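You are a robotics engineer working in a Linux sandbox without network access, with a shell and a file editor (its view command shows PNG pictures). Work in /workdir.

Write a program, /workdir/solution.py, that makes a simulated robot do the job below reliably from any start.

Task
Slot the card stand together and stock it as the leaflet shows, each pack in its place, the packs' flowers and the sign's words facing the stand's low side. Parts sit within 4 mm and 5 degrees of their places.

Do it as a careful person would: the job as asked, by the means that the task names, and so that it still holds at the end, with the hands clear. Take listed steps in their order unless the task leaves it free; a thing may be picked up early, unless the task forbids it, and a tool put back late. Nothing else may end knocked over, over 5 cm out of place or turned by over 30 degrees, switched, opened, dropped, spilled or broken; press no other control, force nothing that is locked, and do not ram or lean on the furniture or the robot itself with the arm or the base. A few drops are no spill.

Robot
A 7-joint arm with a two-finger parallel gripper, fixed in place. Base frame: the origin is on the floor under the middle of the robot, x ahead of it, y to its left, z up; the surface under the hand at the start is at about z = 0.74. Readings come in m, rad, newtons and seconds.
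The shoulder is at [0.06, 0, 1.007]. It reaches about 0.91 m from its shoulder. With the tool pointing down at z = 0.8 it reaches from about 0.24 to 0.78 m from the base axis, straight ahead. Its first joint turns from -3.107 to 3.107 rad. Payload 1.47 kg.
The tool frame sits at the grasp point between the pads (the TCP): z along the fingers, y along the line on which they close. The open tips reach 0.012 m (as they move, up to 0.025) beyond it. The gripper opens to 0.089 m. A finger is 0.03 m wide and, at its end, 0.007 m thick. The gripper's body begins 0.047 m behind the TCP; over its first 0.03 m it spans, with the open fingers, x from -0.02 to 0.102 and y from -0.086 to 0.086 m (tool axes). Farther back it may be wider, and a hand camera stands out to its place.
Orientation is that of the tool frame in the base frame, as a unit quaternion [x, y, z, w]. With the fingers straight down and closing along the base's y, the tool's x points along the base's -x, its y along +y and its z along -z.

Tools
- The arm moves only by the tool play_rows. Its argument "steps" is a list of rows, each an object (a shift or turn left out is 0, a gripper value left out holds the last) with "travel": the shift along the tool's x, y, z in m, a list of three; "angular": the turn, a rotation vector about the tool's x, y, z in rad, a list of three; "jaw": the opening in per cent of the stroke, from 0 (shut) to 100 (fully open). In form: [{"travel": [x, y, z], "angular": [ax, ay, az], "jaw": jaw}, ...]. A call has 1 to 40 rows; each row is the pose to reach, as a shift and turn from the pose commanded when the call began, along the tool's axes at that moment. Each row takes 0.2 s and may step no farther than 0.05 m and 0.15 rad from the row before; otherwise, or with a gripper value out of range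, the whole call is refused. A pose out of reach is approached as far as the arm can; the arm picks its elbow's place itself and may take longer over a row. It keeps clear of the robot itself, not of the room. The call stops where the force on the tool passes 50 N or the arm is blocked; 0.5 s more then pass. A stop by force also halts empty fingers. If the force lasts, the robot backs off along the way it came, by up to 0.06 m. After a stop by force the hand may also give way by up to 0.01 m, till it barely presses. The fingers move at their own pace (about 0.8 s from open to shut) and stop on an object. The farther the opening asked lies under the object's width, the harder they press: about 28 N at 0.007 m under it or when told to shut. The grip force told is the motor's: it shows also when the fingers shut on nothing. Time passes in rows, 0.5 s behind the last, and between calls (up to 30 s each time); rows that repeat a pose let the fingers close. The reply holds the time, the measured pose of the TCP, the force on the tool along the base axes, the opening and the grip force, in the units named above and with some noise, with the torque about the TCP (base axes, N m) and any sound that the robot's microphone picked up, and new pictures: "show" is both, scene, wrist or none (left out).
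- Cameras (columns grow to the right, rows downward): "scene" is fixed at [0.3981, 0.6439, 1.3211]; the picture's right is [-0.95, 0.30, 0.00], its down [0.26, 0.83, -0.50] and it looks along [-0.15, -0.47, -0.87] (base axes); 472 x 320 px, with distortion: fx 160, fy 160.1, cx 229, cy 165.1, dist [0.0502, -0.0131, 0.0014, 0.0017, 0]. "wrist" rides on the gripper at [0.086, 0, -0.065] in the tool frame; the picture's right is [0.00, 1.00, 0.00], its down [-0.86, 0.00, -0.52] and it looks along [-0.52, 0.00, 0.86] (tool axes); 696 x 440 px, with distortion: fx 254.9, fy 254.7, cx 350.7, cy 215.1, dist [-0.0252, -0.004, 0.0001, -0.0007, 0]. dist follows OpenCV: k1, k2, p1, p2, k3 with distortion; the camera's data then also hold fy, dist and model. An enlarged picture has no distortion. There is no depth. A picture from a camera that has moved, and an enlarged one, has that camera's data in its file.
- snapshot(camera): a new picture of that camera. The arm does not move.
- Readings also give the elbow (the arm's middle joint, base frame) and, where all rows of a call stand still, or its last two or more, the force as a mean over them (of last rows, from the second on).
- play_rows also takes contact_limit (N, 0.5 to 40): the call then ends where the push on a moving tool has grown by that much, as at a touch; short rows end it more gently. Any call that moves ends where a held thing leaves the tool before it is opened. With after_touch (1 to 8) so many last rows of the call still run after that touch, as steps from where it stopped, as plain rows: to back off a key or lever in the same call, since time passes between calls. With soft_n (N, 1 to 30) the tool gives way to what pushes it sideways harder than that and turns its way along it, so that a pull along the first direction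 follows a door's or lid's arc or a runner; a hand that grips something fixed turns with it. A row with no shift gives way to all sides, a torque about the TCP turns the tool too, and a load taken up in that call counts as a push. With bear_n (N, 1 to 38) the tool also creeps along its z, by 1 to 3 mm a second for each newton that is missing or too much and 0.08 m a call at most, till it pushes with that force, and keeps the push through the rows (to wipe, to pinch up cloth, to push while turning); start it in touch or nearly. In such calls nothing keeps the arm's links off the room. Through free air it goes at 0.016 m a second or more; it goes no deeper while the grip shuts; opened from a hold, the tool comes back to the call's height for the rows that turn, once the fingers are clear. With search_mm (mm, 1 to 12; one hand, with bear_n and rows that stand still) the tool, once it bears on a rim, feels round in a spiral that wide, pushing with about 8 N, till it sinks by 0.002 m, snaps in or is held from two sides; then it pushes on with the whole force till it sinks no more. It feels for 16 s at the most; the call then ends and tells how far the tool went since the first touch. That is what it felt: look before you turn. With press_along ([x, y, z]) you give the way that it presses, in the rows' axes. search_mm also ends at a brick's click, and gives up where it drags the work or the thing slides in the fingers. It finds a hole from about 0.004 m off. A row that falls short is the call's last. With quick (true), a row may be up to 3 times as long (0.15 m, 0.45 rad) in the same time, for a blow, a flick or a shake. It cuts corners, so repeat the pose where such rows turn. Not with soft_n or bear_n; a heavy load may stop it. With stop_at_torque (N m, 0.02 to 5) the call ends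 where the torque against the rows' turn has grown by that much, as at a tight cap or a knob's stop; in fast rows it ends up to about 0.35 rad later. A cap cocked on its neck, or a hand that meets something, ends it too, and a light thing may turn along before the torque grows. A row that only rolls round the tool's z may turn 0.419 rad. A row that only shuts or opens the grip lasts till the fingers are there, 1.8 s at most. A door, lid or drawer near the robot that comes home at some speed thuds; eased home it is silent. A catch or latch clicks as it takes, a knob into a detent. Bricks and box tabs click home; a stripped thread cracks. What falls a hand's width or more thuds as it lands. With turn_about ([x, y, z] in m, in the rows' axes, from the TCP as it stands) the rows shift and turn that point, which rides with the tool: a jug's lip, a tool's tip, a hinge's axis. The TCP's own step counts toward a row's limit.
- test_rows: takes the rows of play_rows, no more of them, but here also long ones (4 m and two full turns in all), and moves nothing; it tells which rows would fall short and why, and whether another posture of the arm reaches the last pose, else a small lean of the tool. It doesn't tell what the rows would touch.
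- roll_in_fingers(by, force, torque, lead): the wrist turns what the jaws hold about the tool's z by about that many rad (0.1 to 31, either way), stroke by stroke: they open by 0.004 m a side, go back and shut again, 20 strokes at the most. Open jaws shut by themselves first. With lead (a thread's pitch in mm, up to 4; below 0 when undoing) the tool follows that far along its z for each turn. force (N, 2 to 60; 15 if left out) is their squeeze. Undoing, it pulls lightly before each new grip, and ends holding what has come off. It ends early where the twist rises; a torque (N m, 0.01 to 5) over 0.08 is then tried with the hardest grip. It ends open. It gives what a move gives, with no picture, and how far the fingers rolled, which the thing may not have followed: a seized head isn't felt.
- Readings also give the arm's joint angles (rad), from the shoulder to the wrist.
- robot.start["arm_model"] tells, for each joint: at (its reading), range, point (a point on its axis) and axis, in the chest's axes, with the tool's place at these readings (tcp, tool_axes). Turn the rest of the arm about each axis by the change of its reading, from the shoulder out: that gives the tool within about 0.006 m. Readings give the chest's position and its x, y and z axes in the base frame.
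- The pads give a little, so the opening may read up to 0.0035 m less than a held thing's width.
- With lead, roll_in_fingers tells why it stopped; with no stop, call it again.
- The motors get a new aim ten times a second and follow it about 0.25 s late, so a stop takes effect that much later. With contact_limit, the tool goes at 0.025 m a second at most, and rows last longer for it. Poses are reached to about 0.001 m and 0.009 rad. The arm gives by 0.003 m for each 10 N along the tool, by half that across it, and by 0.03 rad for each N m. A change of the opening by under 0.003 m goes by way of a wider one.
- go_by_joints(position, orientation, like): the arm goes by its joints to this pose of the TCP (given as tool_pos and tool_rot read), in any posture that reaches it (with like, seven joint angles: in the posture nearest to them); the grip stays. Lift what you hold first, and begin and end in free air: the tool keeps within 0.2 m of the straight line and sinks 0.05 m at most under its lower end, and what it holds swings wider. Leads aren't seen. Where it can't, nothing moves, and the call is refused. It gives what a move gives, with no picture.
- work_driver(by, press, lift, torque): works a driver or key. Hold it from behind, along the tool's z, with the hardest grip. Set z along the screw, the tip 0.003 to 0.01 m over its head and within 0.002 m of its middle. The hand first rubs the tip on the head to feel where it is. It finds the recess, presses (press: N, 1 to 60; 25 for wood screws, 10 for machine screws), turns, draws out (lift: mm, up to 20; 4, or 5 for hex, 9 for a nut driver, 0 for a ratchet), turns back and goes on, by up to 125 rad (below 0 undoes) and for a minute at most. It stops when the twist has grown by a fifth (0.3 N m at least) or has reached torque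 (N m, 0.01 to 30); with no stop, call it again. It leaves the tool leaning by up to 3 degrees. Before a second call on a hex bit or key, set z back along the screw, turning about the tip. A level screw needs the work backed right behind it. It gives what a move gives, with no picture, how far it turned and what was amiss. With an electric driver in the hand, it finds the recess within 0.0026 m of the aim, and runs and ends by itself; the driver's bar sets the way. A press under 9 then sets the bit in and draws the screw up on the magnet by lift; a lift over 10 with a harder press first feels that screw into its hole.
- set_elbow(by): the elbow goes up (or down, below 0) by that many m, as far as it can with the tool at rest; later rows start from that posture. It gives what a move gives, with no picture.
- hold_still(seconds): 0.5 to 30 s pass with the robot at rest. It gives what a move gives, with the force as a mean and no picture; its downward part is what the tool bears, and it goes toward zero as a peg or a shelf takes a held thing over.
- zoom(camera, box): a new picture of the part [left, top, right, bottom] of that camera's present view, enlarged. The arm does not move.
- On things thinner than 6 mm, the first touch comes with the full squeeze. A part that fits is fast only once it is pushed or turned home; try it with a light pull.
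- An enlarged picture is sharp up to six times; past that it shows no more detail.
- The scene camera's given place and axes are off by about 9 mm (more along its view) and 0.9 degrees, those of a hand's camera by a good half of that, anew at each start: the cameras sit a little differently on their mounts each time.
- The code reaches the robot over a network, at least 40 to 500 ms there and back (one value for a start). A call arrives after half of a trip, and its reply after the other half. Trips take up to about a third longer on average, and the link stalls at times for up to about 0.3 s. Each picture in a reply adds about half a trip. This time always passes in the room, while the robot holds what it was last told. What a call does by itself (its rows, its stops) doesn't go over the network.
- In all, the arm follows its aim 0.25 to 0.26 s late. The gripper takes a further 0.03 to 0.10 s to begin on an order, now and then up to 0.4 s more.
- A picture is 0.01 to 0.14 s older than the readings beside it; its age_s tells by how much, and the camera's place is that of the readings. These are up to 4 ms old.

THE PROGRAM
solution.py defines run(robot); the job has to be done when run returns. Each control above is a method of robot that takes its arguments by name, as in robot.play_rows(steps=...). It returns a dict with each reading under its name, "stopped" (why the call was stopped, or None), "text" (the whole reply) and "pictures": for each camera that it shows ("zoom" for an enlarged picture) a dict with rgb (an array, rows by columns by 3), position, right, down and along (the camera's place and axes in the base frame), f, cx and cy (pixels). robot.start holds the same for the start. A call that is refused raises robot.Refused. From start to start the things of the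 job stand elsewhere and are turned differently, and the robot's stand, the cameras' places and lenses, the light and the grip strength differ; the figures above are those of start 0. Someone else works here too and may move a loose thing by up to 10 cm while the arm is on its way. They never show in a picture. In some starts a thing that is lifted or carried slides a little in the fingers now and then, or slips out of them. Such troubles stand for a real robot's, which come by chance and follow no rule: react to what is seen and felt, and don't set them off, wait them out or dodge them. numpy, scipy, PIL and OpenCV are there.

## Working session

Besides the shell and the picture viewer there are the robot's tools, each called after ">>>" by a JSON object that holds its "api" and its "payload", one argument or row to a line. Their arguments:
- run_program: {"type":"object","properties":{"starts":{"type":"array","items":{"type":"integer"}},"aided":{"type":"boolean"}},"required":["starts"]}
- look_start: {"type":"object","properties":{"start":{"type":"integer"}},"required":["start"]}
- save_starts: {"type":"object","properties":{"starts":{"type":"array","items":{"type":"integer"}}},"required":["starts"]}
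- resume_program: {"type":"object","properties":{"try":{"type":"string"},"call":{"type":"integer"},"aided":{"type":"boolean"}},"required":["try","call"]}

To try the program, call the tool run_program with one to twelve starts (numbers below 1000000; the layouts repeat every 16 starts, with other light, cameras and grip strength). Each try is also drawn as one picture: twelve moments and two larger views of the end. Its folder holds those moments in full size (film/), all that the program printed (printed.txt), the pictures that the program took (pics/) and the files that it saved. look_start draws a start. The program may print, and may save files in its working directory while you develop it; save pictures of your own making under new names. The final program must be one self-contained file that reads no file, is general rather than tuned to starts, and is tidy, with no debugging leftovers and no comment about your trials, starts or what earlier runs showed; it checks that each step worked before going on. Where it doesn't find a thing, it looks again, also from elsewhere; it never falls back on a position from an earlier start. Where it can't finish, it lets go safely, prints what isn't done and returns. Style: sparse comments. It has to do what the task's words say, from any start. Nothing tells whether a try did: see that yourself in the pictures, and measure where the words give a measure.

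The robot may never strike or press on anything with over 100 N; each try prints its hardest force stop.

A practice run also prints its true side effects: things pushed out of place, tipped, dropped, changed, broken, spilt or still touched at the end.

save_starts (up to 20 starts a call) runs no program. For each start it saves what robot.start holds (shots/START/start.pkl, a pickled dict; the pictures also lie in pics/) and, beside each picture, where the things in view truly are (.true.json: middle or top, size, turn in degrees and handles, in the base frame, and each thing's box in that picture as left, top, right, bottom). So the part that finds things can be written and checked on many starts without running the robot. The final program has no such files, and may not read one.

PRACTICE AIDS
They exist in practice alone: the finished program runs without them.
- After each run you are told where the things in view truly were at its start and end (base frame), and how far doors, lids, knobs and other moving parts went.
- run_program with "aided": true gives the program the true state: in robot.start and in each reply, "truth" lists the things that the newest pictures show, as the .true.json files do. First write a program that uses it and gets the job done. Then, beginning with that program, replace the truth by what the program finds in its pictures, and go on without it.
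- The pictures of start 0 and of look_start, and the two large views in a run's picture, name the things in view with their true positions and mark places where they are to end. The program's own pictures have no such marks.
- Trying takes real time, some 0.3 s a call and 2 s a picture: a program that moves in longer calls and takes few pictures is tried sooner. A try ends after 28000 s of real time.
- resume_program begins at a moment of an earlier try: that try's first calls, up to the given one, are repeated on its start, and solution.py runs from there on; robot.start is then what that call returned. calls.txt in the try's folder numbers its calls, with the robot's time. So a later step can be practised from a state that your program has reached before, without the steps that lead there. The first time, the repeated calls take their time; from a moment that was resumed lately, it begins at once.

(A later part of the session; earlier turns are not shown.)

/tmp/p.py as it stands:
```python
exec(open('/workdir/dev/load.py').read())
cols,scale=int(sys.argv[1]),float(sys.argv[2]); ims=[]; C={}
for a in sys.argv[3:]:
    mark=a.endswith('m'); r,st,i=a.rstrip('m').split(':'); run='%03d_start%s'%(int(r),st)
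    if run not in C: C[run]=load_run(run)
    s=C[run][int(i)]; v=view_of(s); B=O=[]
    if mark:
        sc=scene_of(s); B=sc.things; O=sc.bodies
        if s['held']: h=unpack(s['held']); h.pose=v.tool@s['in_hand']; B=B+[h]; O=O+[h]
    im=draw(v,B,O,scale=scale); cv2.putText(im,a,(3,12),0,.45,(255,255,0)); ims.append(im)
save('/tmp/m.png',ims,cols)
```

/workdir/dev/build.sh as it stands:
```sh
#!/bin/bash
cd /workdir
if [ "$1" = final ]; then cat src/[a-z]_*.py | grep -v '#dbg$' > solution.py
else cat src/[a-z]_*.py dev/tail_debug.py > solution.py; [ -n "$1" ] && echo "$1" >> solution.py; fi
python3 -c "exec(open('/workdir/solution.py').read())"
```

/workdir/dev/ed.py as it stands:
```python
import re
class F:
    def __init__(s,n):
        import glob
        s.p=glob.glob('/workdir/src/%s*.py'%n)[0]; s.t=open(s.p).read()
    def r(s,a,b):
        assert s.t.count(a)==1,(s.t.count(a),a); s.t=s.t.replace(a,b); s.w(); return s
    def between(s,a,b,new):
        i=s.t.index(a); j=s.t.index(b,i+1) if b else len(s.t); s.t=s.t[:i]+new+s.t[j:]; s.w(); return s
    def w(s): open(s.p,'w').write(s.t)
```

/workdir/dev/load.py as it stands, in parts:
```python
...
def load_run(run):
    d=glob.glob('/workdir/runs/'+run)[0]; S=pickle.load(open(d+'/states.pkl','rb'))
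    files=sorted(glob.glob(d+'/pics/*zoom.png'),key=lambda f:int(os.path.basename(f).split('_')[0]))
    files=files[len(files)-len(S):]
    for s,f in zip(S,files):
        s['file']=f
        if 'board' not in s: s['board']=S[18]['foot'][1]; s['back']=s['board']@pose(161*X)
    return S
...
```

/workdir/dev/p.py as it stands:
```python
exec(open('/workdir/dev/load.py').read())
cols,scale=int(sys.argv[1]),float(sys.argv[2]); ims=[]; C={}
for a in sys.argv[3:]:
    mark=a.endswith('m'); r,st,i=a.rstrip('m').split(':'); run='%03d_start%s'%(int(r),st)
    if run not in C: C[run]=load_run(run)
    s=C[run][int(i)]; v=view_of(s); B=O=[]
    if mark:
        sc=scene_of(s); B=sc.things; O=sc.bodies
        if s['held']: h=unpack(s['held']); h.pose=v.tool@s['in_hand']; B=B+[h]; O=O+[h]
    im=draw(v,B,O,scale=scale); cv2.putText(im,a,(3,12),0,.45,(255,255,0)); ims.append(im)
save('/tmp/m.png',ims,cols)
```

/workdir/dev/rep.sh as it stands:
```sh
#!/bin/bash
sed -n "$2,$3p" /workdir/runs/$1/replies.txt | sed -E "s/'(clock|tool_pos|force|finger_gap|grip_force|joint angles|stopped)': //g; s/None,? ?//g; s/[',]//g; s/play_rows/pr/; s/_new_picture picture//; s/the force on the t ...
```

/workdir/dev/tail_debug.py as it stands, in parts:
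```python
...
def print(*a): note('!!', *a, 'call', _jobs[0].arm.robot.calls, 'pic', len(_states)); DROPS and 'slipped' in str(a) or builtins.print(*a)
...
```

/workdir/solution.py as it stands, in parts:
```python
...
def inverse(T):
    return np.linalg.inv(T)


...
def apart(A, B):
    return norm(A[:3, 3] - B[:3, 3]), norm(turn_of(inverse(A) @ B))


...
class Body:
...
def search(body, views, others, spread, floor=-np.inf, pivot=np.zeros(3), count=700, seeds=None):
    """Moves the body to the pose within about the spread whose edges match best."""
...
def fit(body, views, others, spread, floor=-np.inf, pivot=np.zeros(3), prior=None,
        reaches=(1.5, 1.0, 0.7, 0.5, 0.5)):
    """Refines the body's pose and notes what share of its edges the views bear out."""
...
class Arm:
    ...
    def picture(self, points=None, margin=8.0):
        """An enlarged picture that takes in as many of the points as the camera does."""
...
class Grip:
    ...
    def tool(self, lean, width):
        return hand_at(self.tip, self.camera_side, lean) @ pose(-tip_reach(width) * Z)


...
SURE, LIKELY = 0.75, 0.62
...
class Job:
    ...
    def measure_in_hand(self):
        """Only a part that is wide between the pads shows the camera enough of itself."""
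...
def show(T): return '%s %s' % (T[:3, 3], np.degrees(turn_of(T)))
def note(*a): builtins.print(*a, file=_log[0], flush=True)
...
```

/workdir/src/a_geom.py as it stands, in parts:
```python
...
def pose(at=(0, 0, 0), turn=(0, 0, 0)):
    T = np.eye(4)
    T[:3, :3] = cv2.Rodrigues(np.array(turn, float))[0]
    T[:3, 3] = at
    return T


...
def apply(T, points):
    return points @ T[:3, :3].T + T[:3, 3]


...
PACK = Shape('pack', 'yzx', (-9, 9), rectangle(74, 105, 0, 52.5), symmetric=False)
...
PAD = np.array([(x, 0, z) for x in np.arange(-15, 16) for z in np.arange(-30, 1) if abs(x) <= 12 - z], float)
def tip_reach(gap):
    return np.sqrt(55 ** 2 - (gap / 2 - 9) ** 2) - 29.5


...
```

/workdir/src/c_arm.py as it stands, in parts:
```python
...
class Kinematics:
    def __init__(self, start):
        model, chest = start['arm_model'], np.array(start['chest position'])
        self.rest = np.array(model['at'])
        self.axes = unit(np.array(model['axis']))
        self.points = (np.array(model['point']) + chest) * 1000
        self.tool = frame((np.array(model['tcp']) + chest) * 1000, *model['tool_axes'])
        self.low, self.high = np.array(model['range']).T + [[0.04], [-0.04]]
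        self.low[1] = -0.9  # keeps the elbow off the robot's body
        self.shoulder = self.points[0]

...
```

```bash
cd /workdir && python3 dev/p.py 3 0.8 47:436:264m 47:436:265m 47:436:267m 47:436:279m 47:436:297m 47:436:305m; dev/rep.sh 047_start436 826 838 210
```

```text
826 go_by_joints [glances look_at swing_over take_posture] 0 {1816.6 [0.1787 0.2521 1.0241] [0.9 0.1 0.1] 0.0866 0.1 [1.031 -0.819 0.0 2.576 0.131 1.267 -0.874] } []
827 pr [look_at approach] 8 {1818.9 [0.1779 0.2516 0.92] [-0.3 0.4 -1.1] 0.0866 0.1 [1.038 -0.757 0.003 2.84 0.166 0.949 -0.918] } []
828 zoom [glances look_at ] 0 {} []
829 pr [travel approach] 15 {1824.6 [0.2695 0.324 0.9751] [0.2 -0.6 0.4] 0.0866 0.0 [0.84 0.147 0.11 1.827 0.072 1.682 0.168] } []
830 pr [advance pick] 26 {1830.5 [0.2687 0.3244 0.8561] [0.2 -0.1 0.4] 0.0866 0.0 [0.834 0.286 0.122 2.002 0.058 1.374 0.147] } []
831 pr [advance pick] 19 {1834.9 [0.2692 0.3242 0.771] [-0.1 -0.6 0.0] 0.0866 0.1 [0.869 0.447 0.084 2.049 0.061 1.168 0.138] } []
832 pr [advance pick set_gap] 2 {1836.4 [0.2698 0.3248 0.7724] [0.8 -0.9 2.7] 0.073 27.1 [0.871 0.445 0.084 2.047 0.059 1.169 0.14] } []
833 pr [pick draw_out] 6 {1838.3 [0.2688 0.325 0.7931] [0.2 0.5 -0.9] 0.073 27.4 [0.867 0.4 0.087 2.044 0.061 1.216 0.143] } []
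834 pr [travel approach] 27 {1844.4 [0.2741 0.3473 0.8459] [-0.4 -0.2 0.1] 0.073 22.7 [1.381 0.464 0.066 2.004 -0.784 1.525 2.637] } []
835 zoom [set_down measure_in_hand ] 0 {} []
836 pr [advance set_down] 1 {1845.7 [0.2735 0.3478 0.8464] [-0.6 0.8 -0.1] 0.073 23.5 [1.377 0.464 0.066 1.998 -0.773 1.525 2.634] } []
837 pr [advance set_down] 29 {1846.8 [0.2733 0.3479 0.8464] [0.2 -0.4 0.7] 0.073 22.7 [1.377 0.463 0.066 1.998 -0.773 1.525 2.634] "stopped in row 2: "} []
838 pr [complete recover] 3 {1848.1 [0.2733 0.3479 0.8464] [0.0 0.2 0.8] 0.073 22.5 [1.377 0.464 0.066 1.998 -0.773 1.525 2.634] } []
```

View /tmp/m.png

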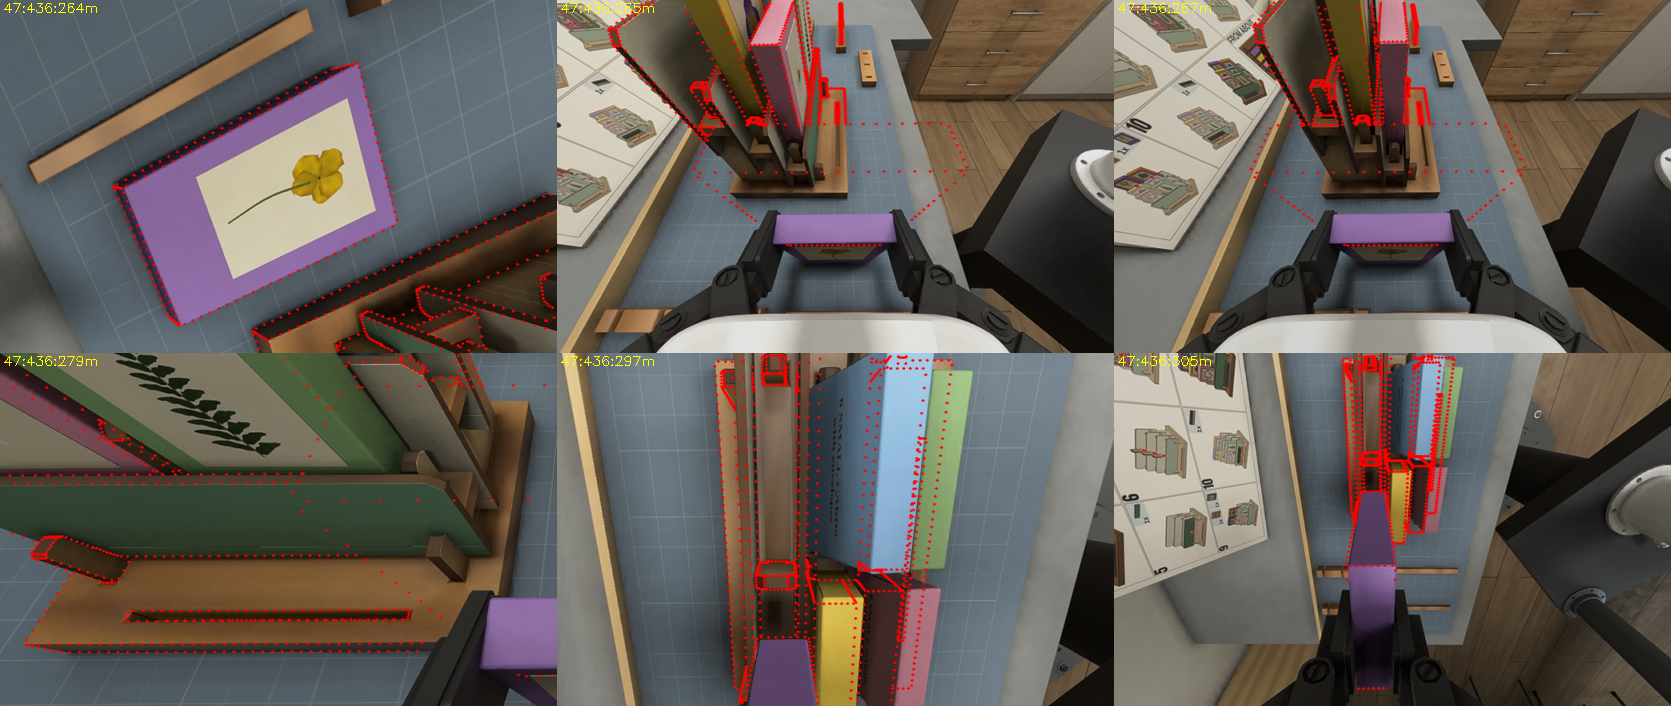

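```bash
cd /workdir && cat > /tmp/w.py <<'E'
exec(open('/workdir/dev/load.py').read())
import re
rows=[]
for f in sorted(glob.glob('/workdir/runs/0[2-4]*/log.txt')):
    L=open(f).read().split('\n')
    for i,l in enumerate(L):
        if l.startswith('  hold False 74'):
            a,b=[np.array(x.split(),float) for x in re.findall(r'\[(.*?)\]',l)]
            T=pose(a,np.radians(b)); w=74.25
            pads=[apply(T,PAD+(0,y*(w/2-.6),tip_reach(w))) for y in (1,-1)]
            m=np.maximum(*map(PACK.distance,pads))<0
            if not m.any(): continue
            P=pads[0][m][:,[0,2]]; c=P.mean(0)
            nx=[x for x in L[i+1:i+8] if x.startswith('  in hand') or x.startswith('!!')][:1]
            rows.append((round(c[1]-52.5,1),m.sum(),round(np.ptp(P,axis=0).max()),f[14:26],nx[0][:64] if nx else ''))
for r in sorted(rows,key=lambda r:-abs(r[0])): print(*r)
E
python3 /tmp/w.py | head -45; grep -n "^PAD" -A1 src/a_geom.py
```

```text
49.3 95 16 023_start91/ !! pink pack: the arm did not get there call 473 pic 154
49.0 95 15 023_start92/   in hand 0.95 [ 0.21 -0.34 -0.14] [-0.14 -1.4   0.23]
45.6 167 15 023_start84/   in hand 0.94 [ 0.47 -1.27 -3.63] [-0.75  1.5   0.05]
-39.1 453 26 023_start92/   in hand 0.94 [1.12 0.35 0.32] [-0.01 -1.48  0.26]
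36.2 254 29 047_start437   in hand 0.92 [ 0.99 -0.14 -0.47] [-0.19  2.34 -0.07]
-34.7 487 36 030_start227   in hand 0.95 [ 0.05 -0.17 -0.38] [-0.02 -0.75  0.01]
-34.2 397 35 047_start442   in hand 0.81 [ 2.6   0.06 -1.35] [ 0.19 -1.81  0.02]
-33.9 398 35 047_start442   in hand 0.85 [ 1.76  0.21 -0.59] [ 0.58 -1.52  0.28]
33.5 372 37 047_start437   in hand 0.88 [ 3.96 -0.26  0.05] [-0.23 -0.95  0.07]
33.4 515 30 023_start86/   in hand 0.92 [ 0.47 -0.12 -3.36] [-0.21  0.57  0.42]
-32.8 72 16 020_start36/   in hand 0.9 [-0.06 -0.04 -0.72] [0.   0.1  0.23]
-32.8 72 16 023_start84/   in hand 0.91 [ 1.19  0.29 -0.44] [ 0.13 -0.37 -0.09]
-32.8 72 16 023_start92/   in hand 0.87 [ 0.82 -0.05 -0.2 ] [ 0.15 -4.33 -0.03]
32.2 515 30 020_start32/   in hand 0.94 [1.15 0.4  0.45] [ 0.09 -0.64 -0.16]
-29.6 391 30 023_start84/   in hand 0.94 [-2.61  0.1   2.82] [ 0.36  1.51 -0.39]
-29.6 391 30 023_start87/   in hand 0.93 [-1.68  0.41  2.8 ] [ 0.1   0.84 -0.28]
29.2 411 35 023_start87/ !! orange pack: the arm did not get there call 1509 pic 392
-24.4 281 32 042_start271   in hand 0.94 [-0.86 -0.12 -0.23] [ 0.09  0.44 -0.13]
-24.2 415 35 042_start271   in hand 0.96 [-0.71 -0.06 -0.22] [ 0.13  0.23 -0.  ]
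-24.2 407 35 047_start436   in hand 0.62 [  3.03  -0.2  -14.89] [ 0.58 -9.9   0.17]
-22.1 559 40 023_start91/   in hand 0.91 [ 1.25  0.11 -1.02] [ 0.24 -0.11 -0.45]
21.5 559 40 023_start91/   in hand 0.84 [-2.04 -0.03 -1.3 ] [ 0.24  1.96 -0.31]
-19.7 372 37 042_start247   in hand 0.89 [-3.38  0.41  0.89] [ 0.48 -0.15  0.16]
-19.0 391 30 023_start83/   in hand 0.94 [-2.01  0.06  2.44] [-0.16  0.77  0.17]
-19.0 372 37 047_start442   in hand 0.89 [-2.36  0.16 -0.17] [-0.11 -0.18  0.2 ]
-16.6 147 23 035_start427   in hand 0.91 [ 2.5  -0.09  0.32] [ 0.12  1.97 -0.3 ]
14.8 515 30 020_start35/   in hand 0.96 [-1.33  0.54  0.67] [ 0.07  0.12 -0.11]
14.7 331 33 047_start436   in hand 0.91 [-1.92  0.02 -2.73] [ 0.19 -0.43  0.35]
-11.1 412 35 023_start83/ !! purple pack: the fingers did not close on it as planned call 
8.0 602 39 020_start36/   in hand 0.91 [ 2.22 -0.18 -0.63] [-0.33  2.1   0.05]
7.9 576 35 020_start35/   in hand 0.96 [  5.81   0.18 -10.38] [0.46 0.96 0.12]
7.8 557 39 023_start90/   in hand 0.91 [-2.79  0.42 -1.46] [0.08 0.02 0.  ]
7.6 579 36 020_start35/ !! blue pack: the fingers did not close on it as planned call 12
7.3 546 30 023_start87/   in hand 0.92 [-2.11  0.31  0.77] [ 0.11  1.03 -0.04]
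7.3 546 30 023_start87/   in hand 0.93 [-2.43  0.16  1.12] [-0.17  1.22 -0.04]
-7.3 372 37 023_start92/   in hand 0.91 [ 1.81  0.51 -0.71] [0.32 0.04 0.24]
7.2 225 28 035_start427   in hand 0.83 [ 3.02 -0.17  0.15] [ 0.4  -2.11 -0.44]
-7.1 546 30 023_start83/   in hand 0.91 [2.28 0.07 2.95] [ 0.09 -0.96  0.24]
-7.1 546 30 023_start83/   in hand 0.91 [ 2.15 -0.03  2.81] [-0.15 -0.82 -0.03]
-7.1 546 30 023_start83/   in hand 0.92 [1.85 0.14 2.55] [ 0.14 -0.78  0.28]
-7.1 546 30 023_start83/   in hand 0.9 [2.32 0.04 2.86] [ 0.09 -0.89  0.21]
-7.1 546 30 023_start83/   in hand 0.91 [2.22 0.05 2.78] [ 0.03 -0.95  0.  ]
-7.1 546 30 023_start83/   in hand 0.94 [-0.04  0.46 -1.13] [ 0.14  0.83 -0.16]
7.1 546 30 023_start87/   in hand 0.9 [-2.29  0.07  0.85] [0.   1.07 0.16]
7.1 546 30 023_start87/   in hand 0.95 [-2.23  0.16  0.38] [0.03 1.07 0.01]
278:PAD = np.array([(x, 0, z) for x in np.arange(-15, 16) for z in np.arange(-30, 1) if abs(x) <= 12 - z], float)
279-
```

```bash
cd /workdir && cat > /tmp/e4.py <<'E'
exec(open('/workdir/dev/ed.py').read())
F('g').between('''    def measure_in_hand(self):''','''    def lower_into_rack''','''    def measure_in_hand(self):
        """Tells whether a part that is wide between the pads still sits about as it was taken."""
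        body, hold = self.held, self.hold
        view, axis = self.arm.picture(body.corners, 30), abs(hold.tool[:3, 1])
        seen, pads = Body(body.shape, view.tool @ inverse(hold.tool)), apply(hold.tool, 18 * Z)
        spread = np.r_[7 - 6.6 * axis, 0.005 + 0.12 * axis]
        search(seen, [view], self.scene.bodies, spread, pivot=pads, count=3000)
        fit(seen, [view], self.scene.bodies, spread, pivot=pads)
        note('  in hand', round(seen.support, 2), show(hold.tool @ inverse(view.tool) @ seen.pose))  #dbg
        if seen.support > SURE:
            hold.tool = inverse(seen.pose) @ view.tool
        return seen.support > SURE

''').r('''        self.measure_in_hand()
''','''        has_swung = self.hold.width > 8 and not self.measure_in_hand()
''').r('''        if apart(spot, self.held.pose)[0] > 40:''','''        if apart(spot, self.held.pose)[0] > 40 and not has_swung:''')
E
python3 /tmp/e4.py; dev/build.sh final; python3 dev/tidy.py; grep -n "note(\|show(\|traceback\|truth\|open(" solution.py; wc -l solution.py; sed -n 1,24p solution.py; cp solution.py dev/final_v2.py
```

```text
unread module {'MARGIN', 'used_spots', 'bow', 'drop', 'part', 'CELL', 'tip', 'halt', 'last_rest', 'drags', 'makes_way_for'}
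undefined set()
2180 lines
2179 solution.py
"""Slots the card stand together and stocks it, in the leaflet's order.

Parts are found and measured by fitting their edge models to hand camera pictures.
Lengths are in mm. Stand axes: x from the low side to the back, y to the left, z up.
"""
from copy import copy
from dataclasses import dataclass, field, replace
from functools import lru_cache, partial
from itertools import chain, islice, product

import cv2
import numpy as np
from scipy.optimize import least_squares, linear_sum_assignment
from scipy.spatial.transform import Rotation

X, Y, Z = np.eye(3)


# ---------------------------------------------------------------- poses

def pose(at=(0, 0, 0), turn=(0, 0, 0)):
    T = np.eye(4)
    T[:3, :3] = cv2.Rodrigues(np.array(turn, float))[0]
    T[:3, 3] = at
```

>>> {"api": "run_program", "payload": {
  "starts": [449,451,452,453,454,457,458,459,460,461]
}}

```text
start 449: the program ran to its end; ended at 1456 s after 686 calls; force stops 0; side effects: none; picture: runs/048_start449/film.png
truly, at the start (base frame, m): stepped side middle [0.571, 0.313, 0.819], turned 45.0 degrees; stepped side middle [0.603, 0.281, 0.819], turned -135.0 degrees; low panel middle [0.226, 0.58, 0.782], turned -45.0 degrees; tall panel middle [0.252, 0.606, 0.797], turned -45.0 degrees; tall panel middle [0.279, 0.632, 0.797], turned -45.0 degrees; tall panel middle [0.305, 0.658, 0.797], turned -45.0 degrees; stand shelf middle [0.189, 0.542, 0.761], turned -44.0 degrees; divider middle [0.429, 0.174, 0.782], turned 45.0 degrees; stand shelf middle [0.156, 0.51, 0.761], turned -47.0 degrees; divider middle [0.46, 0.142, 0.782], turned 45.0 degrees; stand shelf middle [0.124, 0.477, 0.761], turned -44.0 degrees; divider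 middle [0.492, 0.11, 0.782], turned 45.0 degrees; pink card pack middle [0.721, 0.159, 0.804], turned -45.0 degrees; green card pack middle [0.692, 0.265, 0.804], turned -45.0 degrees; yellow card pack middle [0.682, 0.12, 0.804], turned -45.0 degrees; blue card pack middle [0.759, 0.198, 0.804], turned -45.0 degrees
truly, at the end (base frame, m): stepped side middle [0.357, 0.433, 0.82], turned 45.0 degrees; stepped side middle [0.475, 0.314, 0.82], turned 45.0 degrees; low panel middle [0.388, 0.346, 0.801], turned -45.0 degrees; tall panel middle [0.406, 0.364, 0.816], turned -45.0 degrees; tall panel middle [0.425, 0.383, 0.846], turned -45.0 degrees; tall panel middle [0.444, 0.401, 0.876], turned -45.0 degrees; stand shelf middle [0.434, 0.392, 0.859], turned -45.0 degrees; stand shelf middle [0.416, 0.374, 0.829], turned -45.0 degrees; divider middle [0.416, 0.374, 0.854], turned 45.0 degrees; stand shelf middle [0.397, 0.356, 0.799], turned -45.0 degrees; divider middle [0.434, 0.392, 0.884], turned 45.0 degrees; pink card pack middle [0.368, 0.383, 0.856], turned -46.0 degrees; green card pack middle [0.427, 0.325, 0.856], turned -45.0 degrees; yellow card pack middle [0.387, 0.402, 0.886], turned -45.0 degrees; blue card pack middle [0.445, 0.344, 0.886], turned -45.0 degrees; purple card pack middle [0.406, 0.421, 0.916], turned -45.0 degrees
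front tall panel: it slipped out of the fingers
front tall panel: it has slid in the fingers
low panel: it has slid in the fingers
purple pack: it has slid in the fingers
purple pack: it has slid in the fingers
purple pack: it slipped out of the fingers
orange pack: it has slid in the fingers
The stand is built and stocked.

start 451: the program ran to its end; ended at 992 s after 456 calls; force stops 0; side effects: none; picture: runs/048_start451/film.png
truly, at the start (base frame, m): stepped side middle [0.535, 0.349, 0.819], turned 45.0 degrees; stepped side middle [0.568, 0.316, 0.819], turned -135.0 degrees; low panel middle [0.191, 0.615, 0.782], turned -45.0 degrees; tall panel middle [0.217, 0.641, 0.797], turned -45.0 degrees; tall panel middle [0.243, 0.668, 0.797], turned -45.0 degrees; tall panel middle [0.269, 0.694, 0.797], turned -45.0 degrees; stand shelf middle [0.153, 0.578, 0.761], turned -44.0 degrees; divider middle [0.393, 0.209, 0.782], turned 45.0 degrees; stand shelf middle [0.121, 0.545, 0.761], turned -47.0 degrees; divider middle [0.425, 0.177, 0.782], turned 45.0 degrees; stand shelf middle [0.088, 0.513, 0.761], turned -44.0 degrees; divider middle [0.457, 0.146, 0.782], turned 45.0 degrees; pink card pack middle [0.685, 0.194, 0.804], turned -45.0 degrees; green card pack middle [0.657, 0.301, 0.804], turned -45.0 degrees; yellow card pack middle [0.646, 0.156, 0.804], turned -45.0 degrees; blue card pack middle [0.724, 0.233, 0.804], turned -45.0 degrees
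truly, at the end (base frame, m): stepped side middle [0.32, 0.468, 0.82], turned 45.0 degrees; stepped side middle [0.438, 0.348, 0.82], turned 45.0 degrees; low panel middle [0.352, 0.381, 0.801], turned -46.0 degrees; tall panel middle [0.37, 0.399, 0.816], turned -46.0 degrees; tall panel middle [0.389, 0.417, 0.846], turned -45.0 degrees; tall panel middle [0.407, 0.436, 0.876], turned -46.0 degrees; stand shelf middle [0.398, 0.427, 0.859], turned -45.0 degrees; stand shelf middle [0.379, 0.409, 0.829], turned -46.0 degrees; divider middle [0.379, 0.408, 0.854], turned 45.0 degrees; stand shelf middle [0.361, 0.39, 0.799], turned -46.0 degrees; divider middle [0.399, 0.427, 0.884], turned 45.0 degrees; pink card pack middle [0.332, 0.419, 0.856], turned -45.0 degrees; green card pack middle [0.391, 0.36, 0.856], turned -45.0 degrees; yellow card pack middle [0.351, 0.438, 0.886], turned -45.0 degrees; blue card pack middle [0.409, 0.378, 0.886], turned -45.0 degrees; purple card pack middle [0.37, 0.455, 0.916], turned -45.0 degrees
The stand is built and stocked.

start 452: the program ran to its end; ended at 926 s after 466 calls; force stops 0; side effects: none; picture: runs/048_start452/film.png
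truly, at the start (base frame, m): stepped side middle [0.606, 0.207, 0.819], turned 45.0 degrees; stepped side middle [0.639, 0.175, 0.819], turned -135.0 degrees; low panel middle [0.262, 0.474, 0.782], turned -45.0 degrees; tall panel middle [0.288, 0.5, 0.797], turned -45.0 degrees; tall panel middle [0.314, 0.526, 0.797], turned -45.0 degrees; tall panel middle [0.34, 0.552, 0.797], turned -45.0 degrees; stand shelf middle [0.224, 0.436, 0.761], turned -44.0 degrees; divider middle [0.464, 0.068, 0.782], turned 45.0 degrees; stand shelf middle [0.192, 0.404, 0.761], turned -47.0 degrees; divider middle [0.496, 0.036, 0.782], turned 45.0 degrees; stand shelf middle [0.159, 0.371, 0.761], turned -44.0 degrees; divider middle [0.528, 0.004, 0.782], turned 45.0 degrees; pink card pack middle [0.756, 0.053, 0.804], turned -45.0 degrees; green card pack middle [0.728, 0.159, 0.804], turned -45.0 degrees; yellow card pack middle [0.717, 0.014, 0.804], turned -45.0 degrees; blue card pack middle [0.795, 0.092, 0.804], turned -45.0 degrees
truly, at the end (base frame, m): stepped side middle [0.392, 0.328, 0.82], turned 45.0 degrees; stepped side middle [0.511, 0.209, 0.82], turned 45.0 degrees; low panel middle [0.424, 0.241, 0.801], turned -45.0 degrees; tall panel middle [0.442, 0.259, 0.816], turned -45.0 degrees; tall panel middle [0.461, 0.277, 0.846], turned -45.0 degrees; tall panel middle [0.479, 0.296, 0.876], turned -45.0 degrees; divider middle [0.471, 0.287, 0.884], turned 45.0 degrees; pink card pack middle [0.406, 0.28, 0.856], turned -45.0 degrees; green card pack middle [0.464, 0.222, 0.856], turned -45.0 degrees; yellow card pack middle [0.424, 0.298, 0.886], turned -45.0 degrees; blue card pack middle [0.482, 0.239, 0.886], turned -45.0 degrees; purple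 card pack middle [0.441, 0.316, 0.916], turned -45.0 degrees; orange card pack middle [0.5, 0.258, 0.916], turned -45.0 degrees; stand sign middle [0.403, 0.219, 0.776], turned -45.0 degrees; card stand leaflet middle [0.705, 0.445, 0.873], turned -51.0 degrees; card stand work board middle [0.447, 0.263, 0.755], turned -45.0 degrees
The stand is built and stocked.

start 453: the program ran to its end; ended at 826 s after 453 calls; force stops 0; side effects: none; picture: runs/048_start453/film.png
truly, at the start (base frame, m): stepped side middle [0.571, 0.243, 0.819], turned 45.0 degrees; stepped side middle [0.603, 0.21, 0.819], turned -135.0 degrees; low panel middle [0.226, 0.509, 0.782], turned -45.0 degrees; tall panel middle [0.252, 0.535, 0.797], turned -45.0 degrees; tall panel middle [0.279, 0.561, 0.797], turned -45.0 degrees; tall panel middle [0.305, 0.588, 0.797], turned -45.0 degrees; stand shelf middle [0.189, 0.472, 0.761], turned -44.0 degrees; divider middle [0.429, 0.103, 0.782], turned 45.0 degrees; stand shelf middle [0.156, 0.439, 0.761], turned -47.0 degrees; divider middle [0.46, 0.071, 0.782], turned 45.0 degrees; stand shelf middle [0.124, 0.407, 0.761], turned -44.0 degrees; divider middle [0.492, 0.04, 0.782], turned 45.0 degrees; pink card pack middle [0.721, 0.088, 0.804], turned -45.0 degrees; green card pack middle [0.692, 0.194, 0.804], turned -45.0 degrees; yellow card pack middle [0.682, 0.049, 0.804], turned -45.0 degrees; blue card pack middle [0.759, 0.127, 0.804], turned -45.0 degrees
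truly, at the end (base frame, m): stepped side middle [0.357, 0.363, 0.82], turned 45.0 degrees; stepped side middle [0.475, 0.243, 0.82], turned 45.0 degrees; low panel middle [0.388, 0.275, 0.801], turned -45.0 degrees; tall panel middle [0.406, 0.293, 0.816], turned -45.0 degrees; tall panel middle [0.425, 0.312, 0.846], turned -45.0 degrees; tall panel middle [0.443, 0.33, 0.876], turned -45.0 degrees; divider middle [0.434, 0.322, 0.884], turned 45.0 degrees; pink card pack middle [0.368, 0.315, 0.856], turned -45.0 degrees; green card pack middle [0.427, 0.256, 0.856], turned -46.0 degrees; yellow card pack middle [0.387, 0.333, 0.886], turned -45.0 degrees; blue card pack middle [0.445, 0.273, 0.886], turned -45.0 degrees; purple card pack middle [0.405, 0.35, 0.916], turned -45.0 degrees; orange card pack middle [0.463, 0.294, 0.916], turned -45.0 degrees; stand sign middle [0.367, 0.254, 0.776], turned -45.0 degrees; card stand work board middle [0.412, 0.298, 0.755], turned -45.0 degrees; stand foot middle [0.409, 0.296, 0.758], turned -45.0 degrees
The stand is built and stocked.

start 454: the program ran to its end; ended at 839 s after 459 calls; force stops 0; side effects: none; picture: runs/048_start454/film.png
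truly, at the start (base frame, m): stepped side middle [0.571, 0.384, 0.819], turned 45.0 degrees; stepped side middle [0.603, 0.351, 0.819], turned -135.0 degrees; low panel middle [0.226, 0.651, 0.782], turned -45.0 degrees; tall panel middle [0.252, 0.677, 0.797], turned -45.0 degrees; tall panel middle [0.279, 0.703, 0.797], turned -45.0 degrees; tall panel middle [0.305, 0.729, 0.797], turned -45.0 degrees; stand shelf middle [0.189, 0.613, 0.761], turned -44.0 degrees; divider middle [0.429, 0.245, 0.782], turned 45.0 degrees; stand shelf middle [0.156, 0.581, 0.761], turned -47.0 degrees; divider middle [0.46, 0.213, 0.782], turned 45.0 degrees; stand shelf middle [0.124, 0.548, 0.761], turned -44.0 degrees; divider middle [0.492, 0.181, 0.782], turned 45.0 degrees; pink card pack middle [0.721, 0.23, 0.804], turned -45.0 degrees; green card pack middle [0.692, 0.336, 0.804], turned -45.0 degrees; yellow card pack middle [0.682, 0.191, 0.804], turned -45.0 degrees; blue card pack middle [0.759, 0.269, 0.804], turned -45.0 degrees
truly, at the end (base frame, m): stepped side middle [0.356, 0.504, 0.82], turned 45.0 degrees; stepped side middle [0.474, 0.385, 0.82], turned 45.0 degrees; low panel middle [0.387, 0.417, 0.801], turned -45.0 degrees; tall panel middle [0.405, 0.436, 0.816], turned -45.0 degrees; tall panel middle [0.424, 0.454, 0.846], turned -45.0 degrees; tall panel middle [0.442, 0.472, 0.876], turned -45.0 degrees; stand shelf middle [0.434, 0.463, 0.859], turned -45.0 degrees; stand shelf middle [0.415, 0.445, 0.829], turned -45.0 degrees; divider middle [0.415, 0.445, 0.854], turned 45.0 degrees; stand shelf middle [0.397, 0.426, 0.799], turned -45.0 degrees; pink card pack middle [0.366, 0.454, 0.856], turned -45.0 degrees; green card pack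 middle [0.425, 0.398, 0.856], turned -45.0 degrees; yellow card pack middle [0.386, 0.473, 0.886], turned -45.0 degrees; blue card pack middle [0.444, 0.417, 0.886], turned -45.0 degrees; purple card pack middle [0.406, 0.491, 0.916], turned -45.0 degrees; orange card pack middle [0.463, 0.433, 0.916], turned -45.0 degrees
The stand is built and stocked.

start 457: the program ran to its end; ended at 946 s after 504 calls; force stops 0; side effects: none; picture: runs/048_start457/film.png
truly, at the start (base frame, m): stepped side middle [0.606, 0.207, 0.819], turned 45.0 degrees; stepped side middle [0.639, 0.175, 0.819], turned -135.0 degrees; low panel middle [0.262, 0.474, 0.782], turned -45.0 degrees; tall panel middle [0.288, 0.5, 0.797], turned -45.0 degrees; tall panel middle [0.314, 0.526, 0.797], turned -45.0 degrees; tall panel middle [0.34, 0.552, 0.797], turned -45.0 degrees; stand shelf middle [0.224, 0.436, 0.761], turned -44.0 degrees; divider middle [0.464, 0.068, 0.782], turned 45.0 degrees; stand shelf middle [0.192, 0.404, 0.761], turned -47.0 degrees; divider middle [0.496, 0.036, 0.782], turned 45.0 degrees; stand shelf middle [0.159, 0.371, 0.761], turned -44.0 degrees; divider middle [0.528, 0.004, 0.782], turned 45.0 degrees; pink card pack middle [0.756, 0.053, 0.804], turned -45.0 degrees; green card pack middle [0.728, 0.159, 0.804], turned -45.0 degrees; yellow card pack middle [0.717, 0.014, 0.804], turned -45.0 degrees; blue card pack middle [0.795, 0.092, 0.804], turned -45.0 degrees
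truly, at the end (base frame, m): stepped side middle [0.392, 0.327, 0.82], turned 45.0 degrees; stepped side middle [0.51, 0.208, 0.82], turned 45.0 degrees; low panel middle [0.423, 0.24, 0.801], turned -45.0 degrees; tall panel middle [0.442, 0.258, 0.816], turned -45.0 degrees; tall panel middle [0.46, 0.277, 0.846], turned -45.0 degrees; tall panel middle [0.478, 0.295, 0.876], turned -45.0 degrees; divider middle [0.47, 0.286, 0.884], turned 45.0 degrees; pink card pack middle [0.405, 0.277, 0.856], turned -45.0 degrees; green card pack middle [0.462, 0.219, 0.856], turned -45.0 degrees; yellow card pack middle [0.421, 0.296, 0.886], turned -45.0 degrees; blue card pack middle [0.481, 0.238, 0.886], turned -45.0 degrees; purple card pack middle [0.441, 0.314, 0.916], turned -45.0 degrees; orange card pack middle [0.499, 0.256, 0.916], turned -45.0 degrees; stand sign middle [0.402, 0.219, 0.776], turned -45.0 degrees; card stand leaflet middle [0.69, 0.425, 0.873], turned -49.0 degrees; card stand work board middle [0.447, 0.263, 0.755], turned -45.0 degrees
back shelf: it has slid in the fingers
The stand is built and stocked.

start 458: the program ran to its end; ended at 1009 s after 455 calls; force stops 0; side effects: none; picture: runs/048_start458/film.png
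truly, at the start (base frame, m): stepped side middle [0.525, -0.232, 0.819], turned 0.0 degrees; stepped side middle [0.525, -0.278, 0.819], turned -180.0 degrees; low panel middle [0.47, 0.2, 0.782], turned -90.0 degrees; tall panel middle [0.507, 0.2, 0.797], turned -90.0 degrees; tall panel middle [0.544, 0.2, 0.797], turned -90.0 degrees; tall panel middle [0.581, 0.2, 0.797], turned -90.0 degrees; stand shelf middle [0.417, 0.2, 0.761], turned -89.0 degrees; divider middle [0.326, -0.23, 0.782], turned 0.0 degrees; stand shelf middle [0.371, 0.2, 0.761], turned -92.0 degrees; divider middle [0.326, -0.275, 0.782], turned 0.0 degrees; stand shelf middle [0.325, 0.2, 0.761], turned -89.0 degrees; divider middle [0.326, -0.32, 0.782], turned 0.0 degrees; pink card pack middle [0.522, -0.447, 0.804], turned -90.0 degrees; green card pack middle [0.577, -0.352, 0.804], turned -90.0 degrees; yellow card pack middle [0.467, -0.447, 0.804], turned -90.0 degrees; blue card pack middle [0.577, -0.447, 0.804], turned -90.0 degrees
truly, at the end (base frame, m): stepped side middle [0.457, 0.006, 0.82], turned 0.0 degrees; stepped side middle [0.457, -0.162, 0.82], turned 0.0 degrees; low panel middle [0.418, -0.079, 0.801], turned -90.0 degrees; tall panel middle [0.444, -0.078, 0.816], turned -90.0 degrees; tall panel middle [0.47, -0.078, 0.846], turned -90.0 degrees; tall panel middle [0.496, -0.079, 0.876], turned -90.0 degrees; divider middle [0.483, -0.078, 0.884], turned 0.0 degrees; pink card pack middle [0.431, -0.037, 0.856], turned -90.0 degrees; green card pack middle [0.431, -0.121, 0.856], turned -91.0 degrees; yellow card pack middle [0.457, -0.037, 0.886], turned -90.0 degrees; blue card pack middle [0.456, -0.121, 0.886], turned -91.0 degrees; purple card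 pack middle [0.484, -0.038, 0.916], turned -90.0 degrees; orange card pack middle [0.482, -0.121, 0.916], turned -90.0 degrees; stand sign middle [0.388, -0.078, 0.776], turned -90.0 degrees; card stand work board middle [0.452, -0.08, 0.755], turned -90.0 degrees; stand foot middle [0.448, -0.078, 0.758], turned -90.0 degrees
The stand is built and stocked.

start 459: the program ran to its end; ended at 941 s after 482 calls; force stops 0; side effects: none; picture: runs/048_start459/film.png
truly, at the start (base frame, m): stepped side middle [0.525, -0.182, 0.819], turned 0.0 degrees; stepped side middle [0.525, -0.228, 0.819], turned 180.0 degrees; low panel middle [0.47, 0.25, 0.782], turned -90.0 degrees; tall panel middle [0.507, 0.25, 0.797], turned -90.0 degrees; tall panel middle [0.544, 0.25, 0.797], turned -90.0 degrees; tall panel middle [0.581, 0.25, 0.797], turned -90.0 degrees; stand shelf middle [0.417, 0.25, 0.761], turned -89.0 degrees; divider middle [0.326, -0.18, 0.782], turned 0.0 degrees; stand shelf middle [0.371, 0.25, 0.761], turned -92.0 degrees; divider middle [0.326, -0.225, 0.782], turned 0.0 degrees; stand shelf middle [0.325, 0.25, 0.761], turned -89.0 degrees; divider middle [0.326, -0.27, 0.782], turned 0.0 degrees; pink card pack middle [0.522, -0.397, 0.804], turned -90.0 degrees; green card pack middle [0.577, -0.302, 0.804], turned -90.0 degrees; yellow card pack middle [0.467, -0.397, 0.804], turned -90.0 degrees; blue card pack middle [0.577, -0.397, 0.804], turned -90.0 degrees
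truly, at the end (base frame, m): stepped side middle [0.451, 0.054, 0.82], turned -1.0 degrees; stepped side middle [0.449, -0.114, 0.82], turned -1.0 degrees; low panel middle [0.411, -0.03, 0.801], turned -91.0 degrees; tall panel middle [0.437, -0.03, 0.816], turned -91.0 degrees; tall panel middle [0.463, -0.03, 0.846], turned -91.0 degrees; tall panel middle [0.489, -0.03, 0.876], turned -91.0 degrees; stand shelf middle [0.476, -0.03, 0.859], turned -91.0 degrees; stand shelf middle [0.45, -0.03, 0.829], turned -91.0 degrees; stand shelf middle [0.424, -0.03, 0.799], turned -90.0 degrees; divider middle [0.476, -0.031, 0.884], turned -1.0 degrees; pink card pack middle [0.424, 0.01, 0.856], turned -90.0 degrees; green card pack middle [0.425, -0.072, 0.856], turned -90.0 degrees; yellow card pack middle [0.45, 0.011, 0.886], turned -90.0 degrees; blue card pack middle [0.449, -0.07, 0.886], turned -90.0 degrees; purple card pack middle [0.477, 0.01, 0.916], turned -90.0 degrees; orange card pack middle [0.476, -0.071, 0.916], turned -91.0 degrees
The stand is built and stocked.

start 460: the program ran to its end; ended at 884 s after 458 calls; force stops 0; side effects: none; picture: runs/048_start460/film.png
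truly, at the start (base frame, m): stepped side middle [0.641, 0.172, 0.819], turned 45.0 degrees; stepped side middle [0.674, 0.139, 0.819], turned -135.0 degrees; low panel middle [0.297, 0.438, 0.782], turned -45.0 degrees; tall panel middle [0.323, 0.465, 0.797], turned -45.0 degrees; tall panel middle [0.349, 0.491, 0.797], turned -45.0 degrees; tall panel middle [0.375, 0.517, 0.797], turned -45.0 degrees; stand shelf middle [0.26, 0.401, 0.761], turned -44.0 degrees; divider middle [0.499, 0.033, 0.782], turned 45.0 degrees; stand shelf middle [0.227, 0.368, 0.761], turned -47.0 degrees; divider middle [0.531, 0.001, 0.782], turned 45.0 degrees; stand shelf middle [0.194, 0.336, 0.761], turned -44.0 degrees; divider middle [0.563, -0.031, 0.782], turned 45.0 degrees; pink card pack middle [0.791, 0.018, 0.804], turned -45.0 degrees; green card pack middle [0.763, 0.124, 0.804], turned -45.0 degrees; yellow card pack middle [0.752, -0.021, 0.804], turned -45.0 degrees; blue card pack middle [0.83, 0.057, 0.804], turned -45.0 degrees
truly, at the end (base frame, m): stepped side middle [0.428, 0.291, 0.82], turned 45.0 degrees; stepped side middle [0.546, 0.172, 0.82], turned 45.0 degrees; low panel middle [0.459, 0.203, 0.801], turned -45.0 degrees; tall panel middle [0.477, 0.222, 0.816], turned -45.0 degrees; tall panel middle [0.496, 0.241, 0.846], turned -45.0 degrees; tall panel middle [0.515, 0.259, 0.876], turned -45.0 degrees; divider middle [0.506, 0.25, 0.884], turned 45.0 degrees; pink card pack middle [0.439, 0.242, 0.856], turned -46.0 degrees; green card pack middle [0.499, 0.185, 0.856], turned -45.0 degrees; yellow card pack middle [0.459, 0.26, 0.886], turned -45.0 degrees; blue card pack middle [0.517, 0.202, 0.886], turned -45.0 degrees; purple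 card pack middle [0.477, 0.279, 0.916], turned -45.0 degrees; orange card pack middle [0.535, 0.221, 0.916], turned -45.0 degrees; stand sign middle [0.438, 0.182, 0.776], turned -45.0 degrees; card stand leaflet middle [0.746, 0.379, 0.873], turned -40.0 degrees; card stand work board middle [0.482, 0.228, 0.755], turned -45.0 degrees
The stand is built and stocked.

start 461: the program ran to its end; ended at 940 s after 509 calls; force stops 0; side effects: none; picture: runs/048_start461/film.png
truly, at the start (base frame, m): stepped side middle [0.571, 0.313, 0.819], turned 45.0 degrees; stepped side middle [0.603, 0.281, 0.819], turned -135.0 degrees; low panel middle [0.226, 0.58, 0.782], turned -45.0 degrees; tall panel middle [0.252, 0.606, 0.797], turned -45.0 degrees; tall panel middle [0.279, 0.632, 0.797], turned -45.0 degrees; tall panel middle [0.305, 0.658, 0.797], turned -45.0 degrees; stand shelf middle [0.189, 0.542, 0.761], turned -44.0 degrees; divider middle [0.429, 0.174, 0.782], turned 45.0 degrees; stand shelf middle [0.156, 0.51, 0.761], turned -47.0 degrees; divider middle [0.46, 0.142, 0.782], turned 45.0 degrees; stand shelf middle [0.124, 0.477, 0.761], turned -44.0 degrees; divider middle [0.492, 0.11, 0.782], turned 45.0 degrees; pink card pack middle [0.721, 0.159, 0.804], turned -45.0 degrees; green card pack middle [0.692, 0.265, 0.804], turned -45.0 degrees; yellow card pack middle [0.682, 0.12, 0.804], turned -45.0 degrees; blue card pack middle [0.759, 0.198, 0.804], turned -45.0 degrees
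truly, at the end (base frame, m): stepped side middle [0.357, 0.432, 0.82], turned 45.0 degrees; stepped side middle [0.475, 0.313, 0.82], turned 45.0 degrees; low panel middle [0.388, 0.345, 0.801], turned -45.0 degrees; tall panel middle [0.406, 0.364, 0.816], turned -45.0 degrees; tall panel middle [0.425, 0.382, 0.846], turned -45.0 degrees; tall panel middle [0.443, 0.4, 0.876], turned -45.0 degrees; stand shelf middle [0.435, 0.391, 0.859], turned -45.0 degrees; stand shelf middle [0.416, 0.373, 0.829], turned -45.0 degrees; divider middle [0.416, 0.373, 0.854], turned 45.0 degrees; stand shelf middle [0.398, 0.354, 0.799], turned -45.0 degrees; pink card pack middle [0.369, 0.384, 0.856], turned -45.0 degrees; green card pack middle [0.427, 0.326, 0.856], turned -45.0 degrees; yellow card pack middle [0.387, 0.402, 0.886], turned -45.0 degrees; blue card pack middle [0.445, 0.345, 0.886], turned -45.0 degrees; purple card pack middle [0.406, 0.421, 0.916], turned -45.0 degrees; orange card pack middle [0.465, 0.362, 0.916], turned -45.0 degrees
purple pack: it has slid in the fingers
sign: it has slid in the fingers
The stand is built and stocked.
```

```bash
cd /workdir && ls runs/048_start449 runs/048_start449/film; ls runs/048_start449/pics | tail -6; ls runs/048_start449/pics | sort -n | tail -4; python3 -c "
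from PIL import Image; print(Image.open('runs/048_start449/film.png').size)"
```

```text
runs/048_start449:
calls.txt
film
film.png
pics
printed.txt
solution.py

runs/048_start449/film:
00_0s.png
01_40s.png
02_77s.png
03_169s.png
04_241s.png
05_343s.png
06_485s.png
07_674s.png
08_881s.png
09_1100s.png
10_1306s.png
11_1456s.png
734_zoom.json
734_zoom.png
738_zoom.json
738_zoom.png
743_zoom.json
743_zoom.png
738_zoom.json
738_zoom.png
743_zoom.json
743_zoom.png
(1280, 1000)
```

View /workdir/runs/048_start449/film.png

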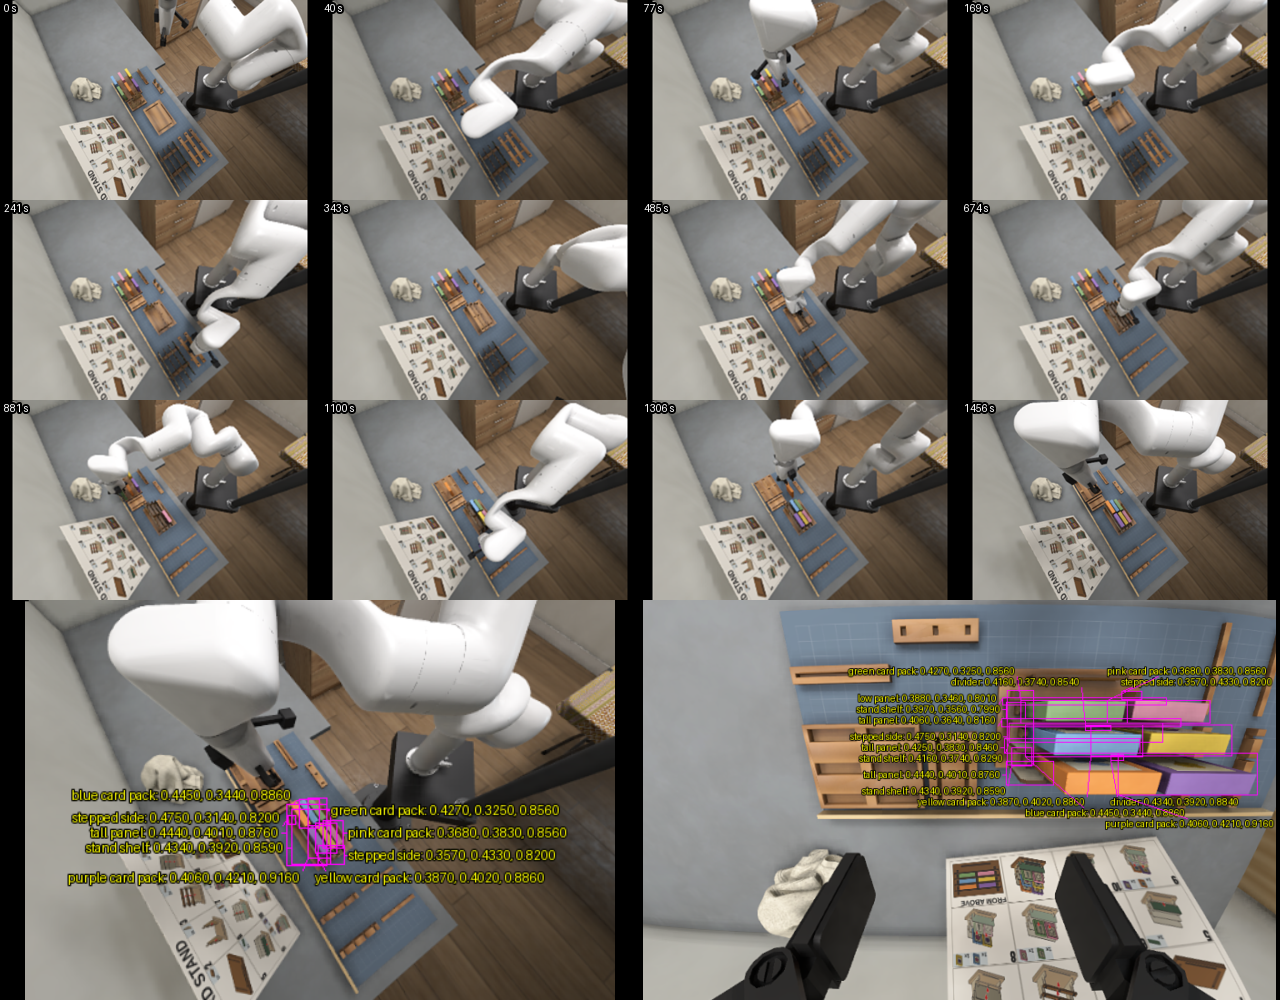

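```bash
cd /workdir && cat > dev/ends.py <<'E'
import glob,os,json,cv2,sys,numpy as np
ims=[]
for d in sorted(glob.glob('/workdir/runs/%s_start*'%sys.argv[1])):
    n=int(d.split('start')[1]); fs=sorted(glob.glob(d+'/pics/*zoom.png'),key=lambda f:int(os.path.basename(f).split('_')[0]))[-4:]
    x=np.array([1,0,0]) if n%16 in (10,11) else np.array([.707,.707,0])
    f=min(fs,key=lambda f:np.dot(json.load(open(f[:-3]+'json'))['position'],x))
    p=json.load(open(f[:-3]+'json')); im=cv2.imread(f)
    a=np.degrees(np.arctan2(np.dot(p['right'],x),-np.dot(p['down'],x))); h,w=im.shape[:2]
    M=cv2.getRotationMatrix2D((w/2,h/2),a,470/max(h,w)*1.15); M[:,2]+=(230-w/2,210-h/2)
    im=cv2.warpAffine(im,M,(460,420),flags=cv2.INTER_CUBIC); cv2.putText(im,str(n),(4,18),0,.6,(0,255,255),2); ims.append(im)
while len(ims)%4: ims.append(0*ims[0])
cv2.imwrite('/tmp/ends.png',np.vstack([np.hstack(ims[i:i+4]) for i in range(0,len(ims),4)]))
E
python3 dev/ends.py 048
```

```text
(no output)
```

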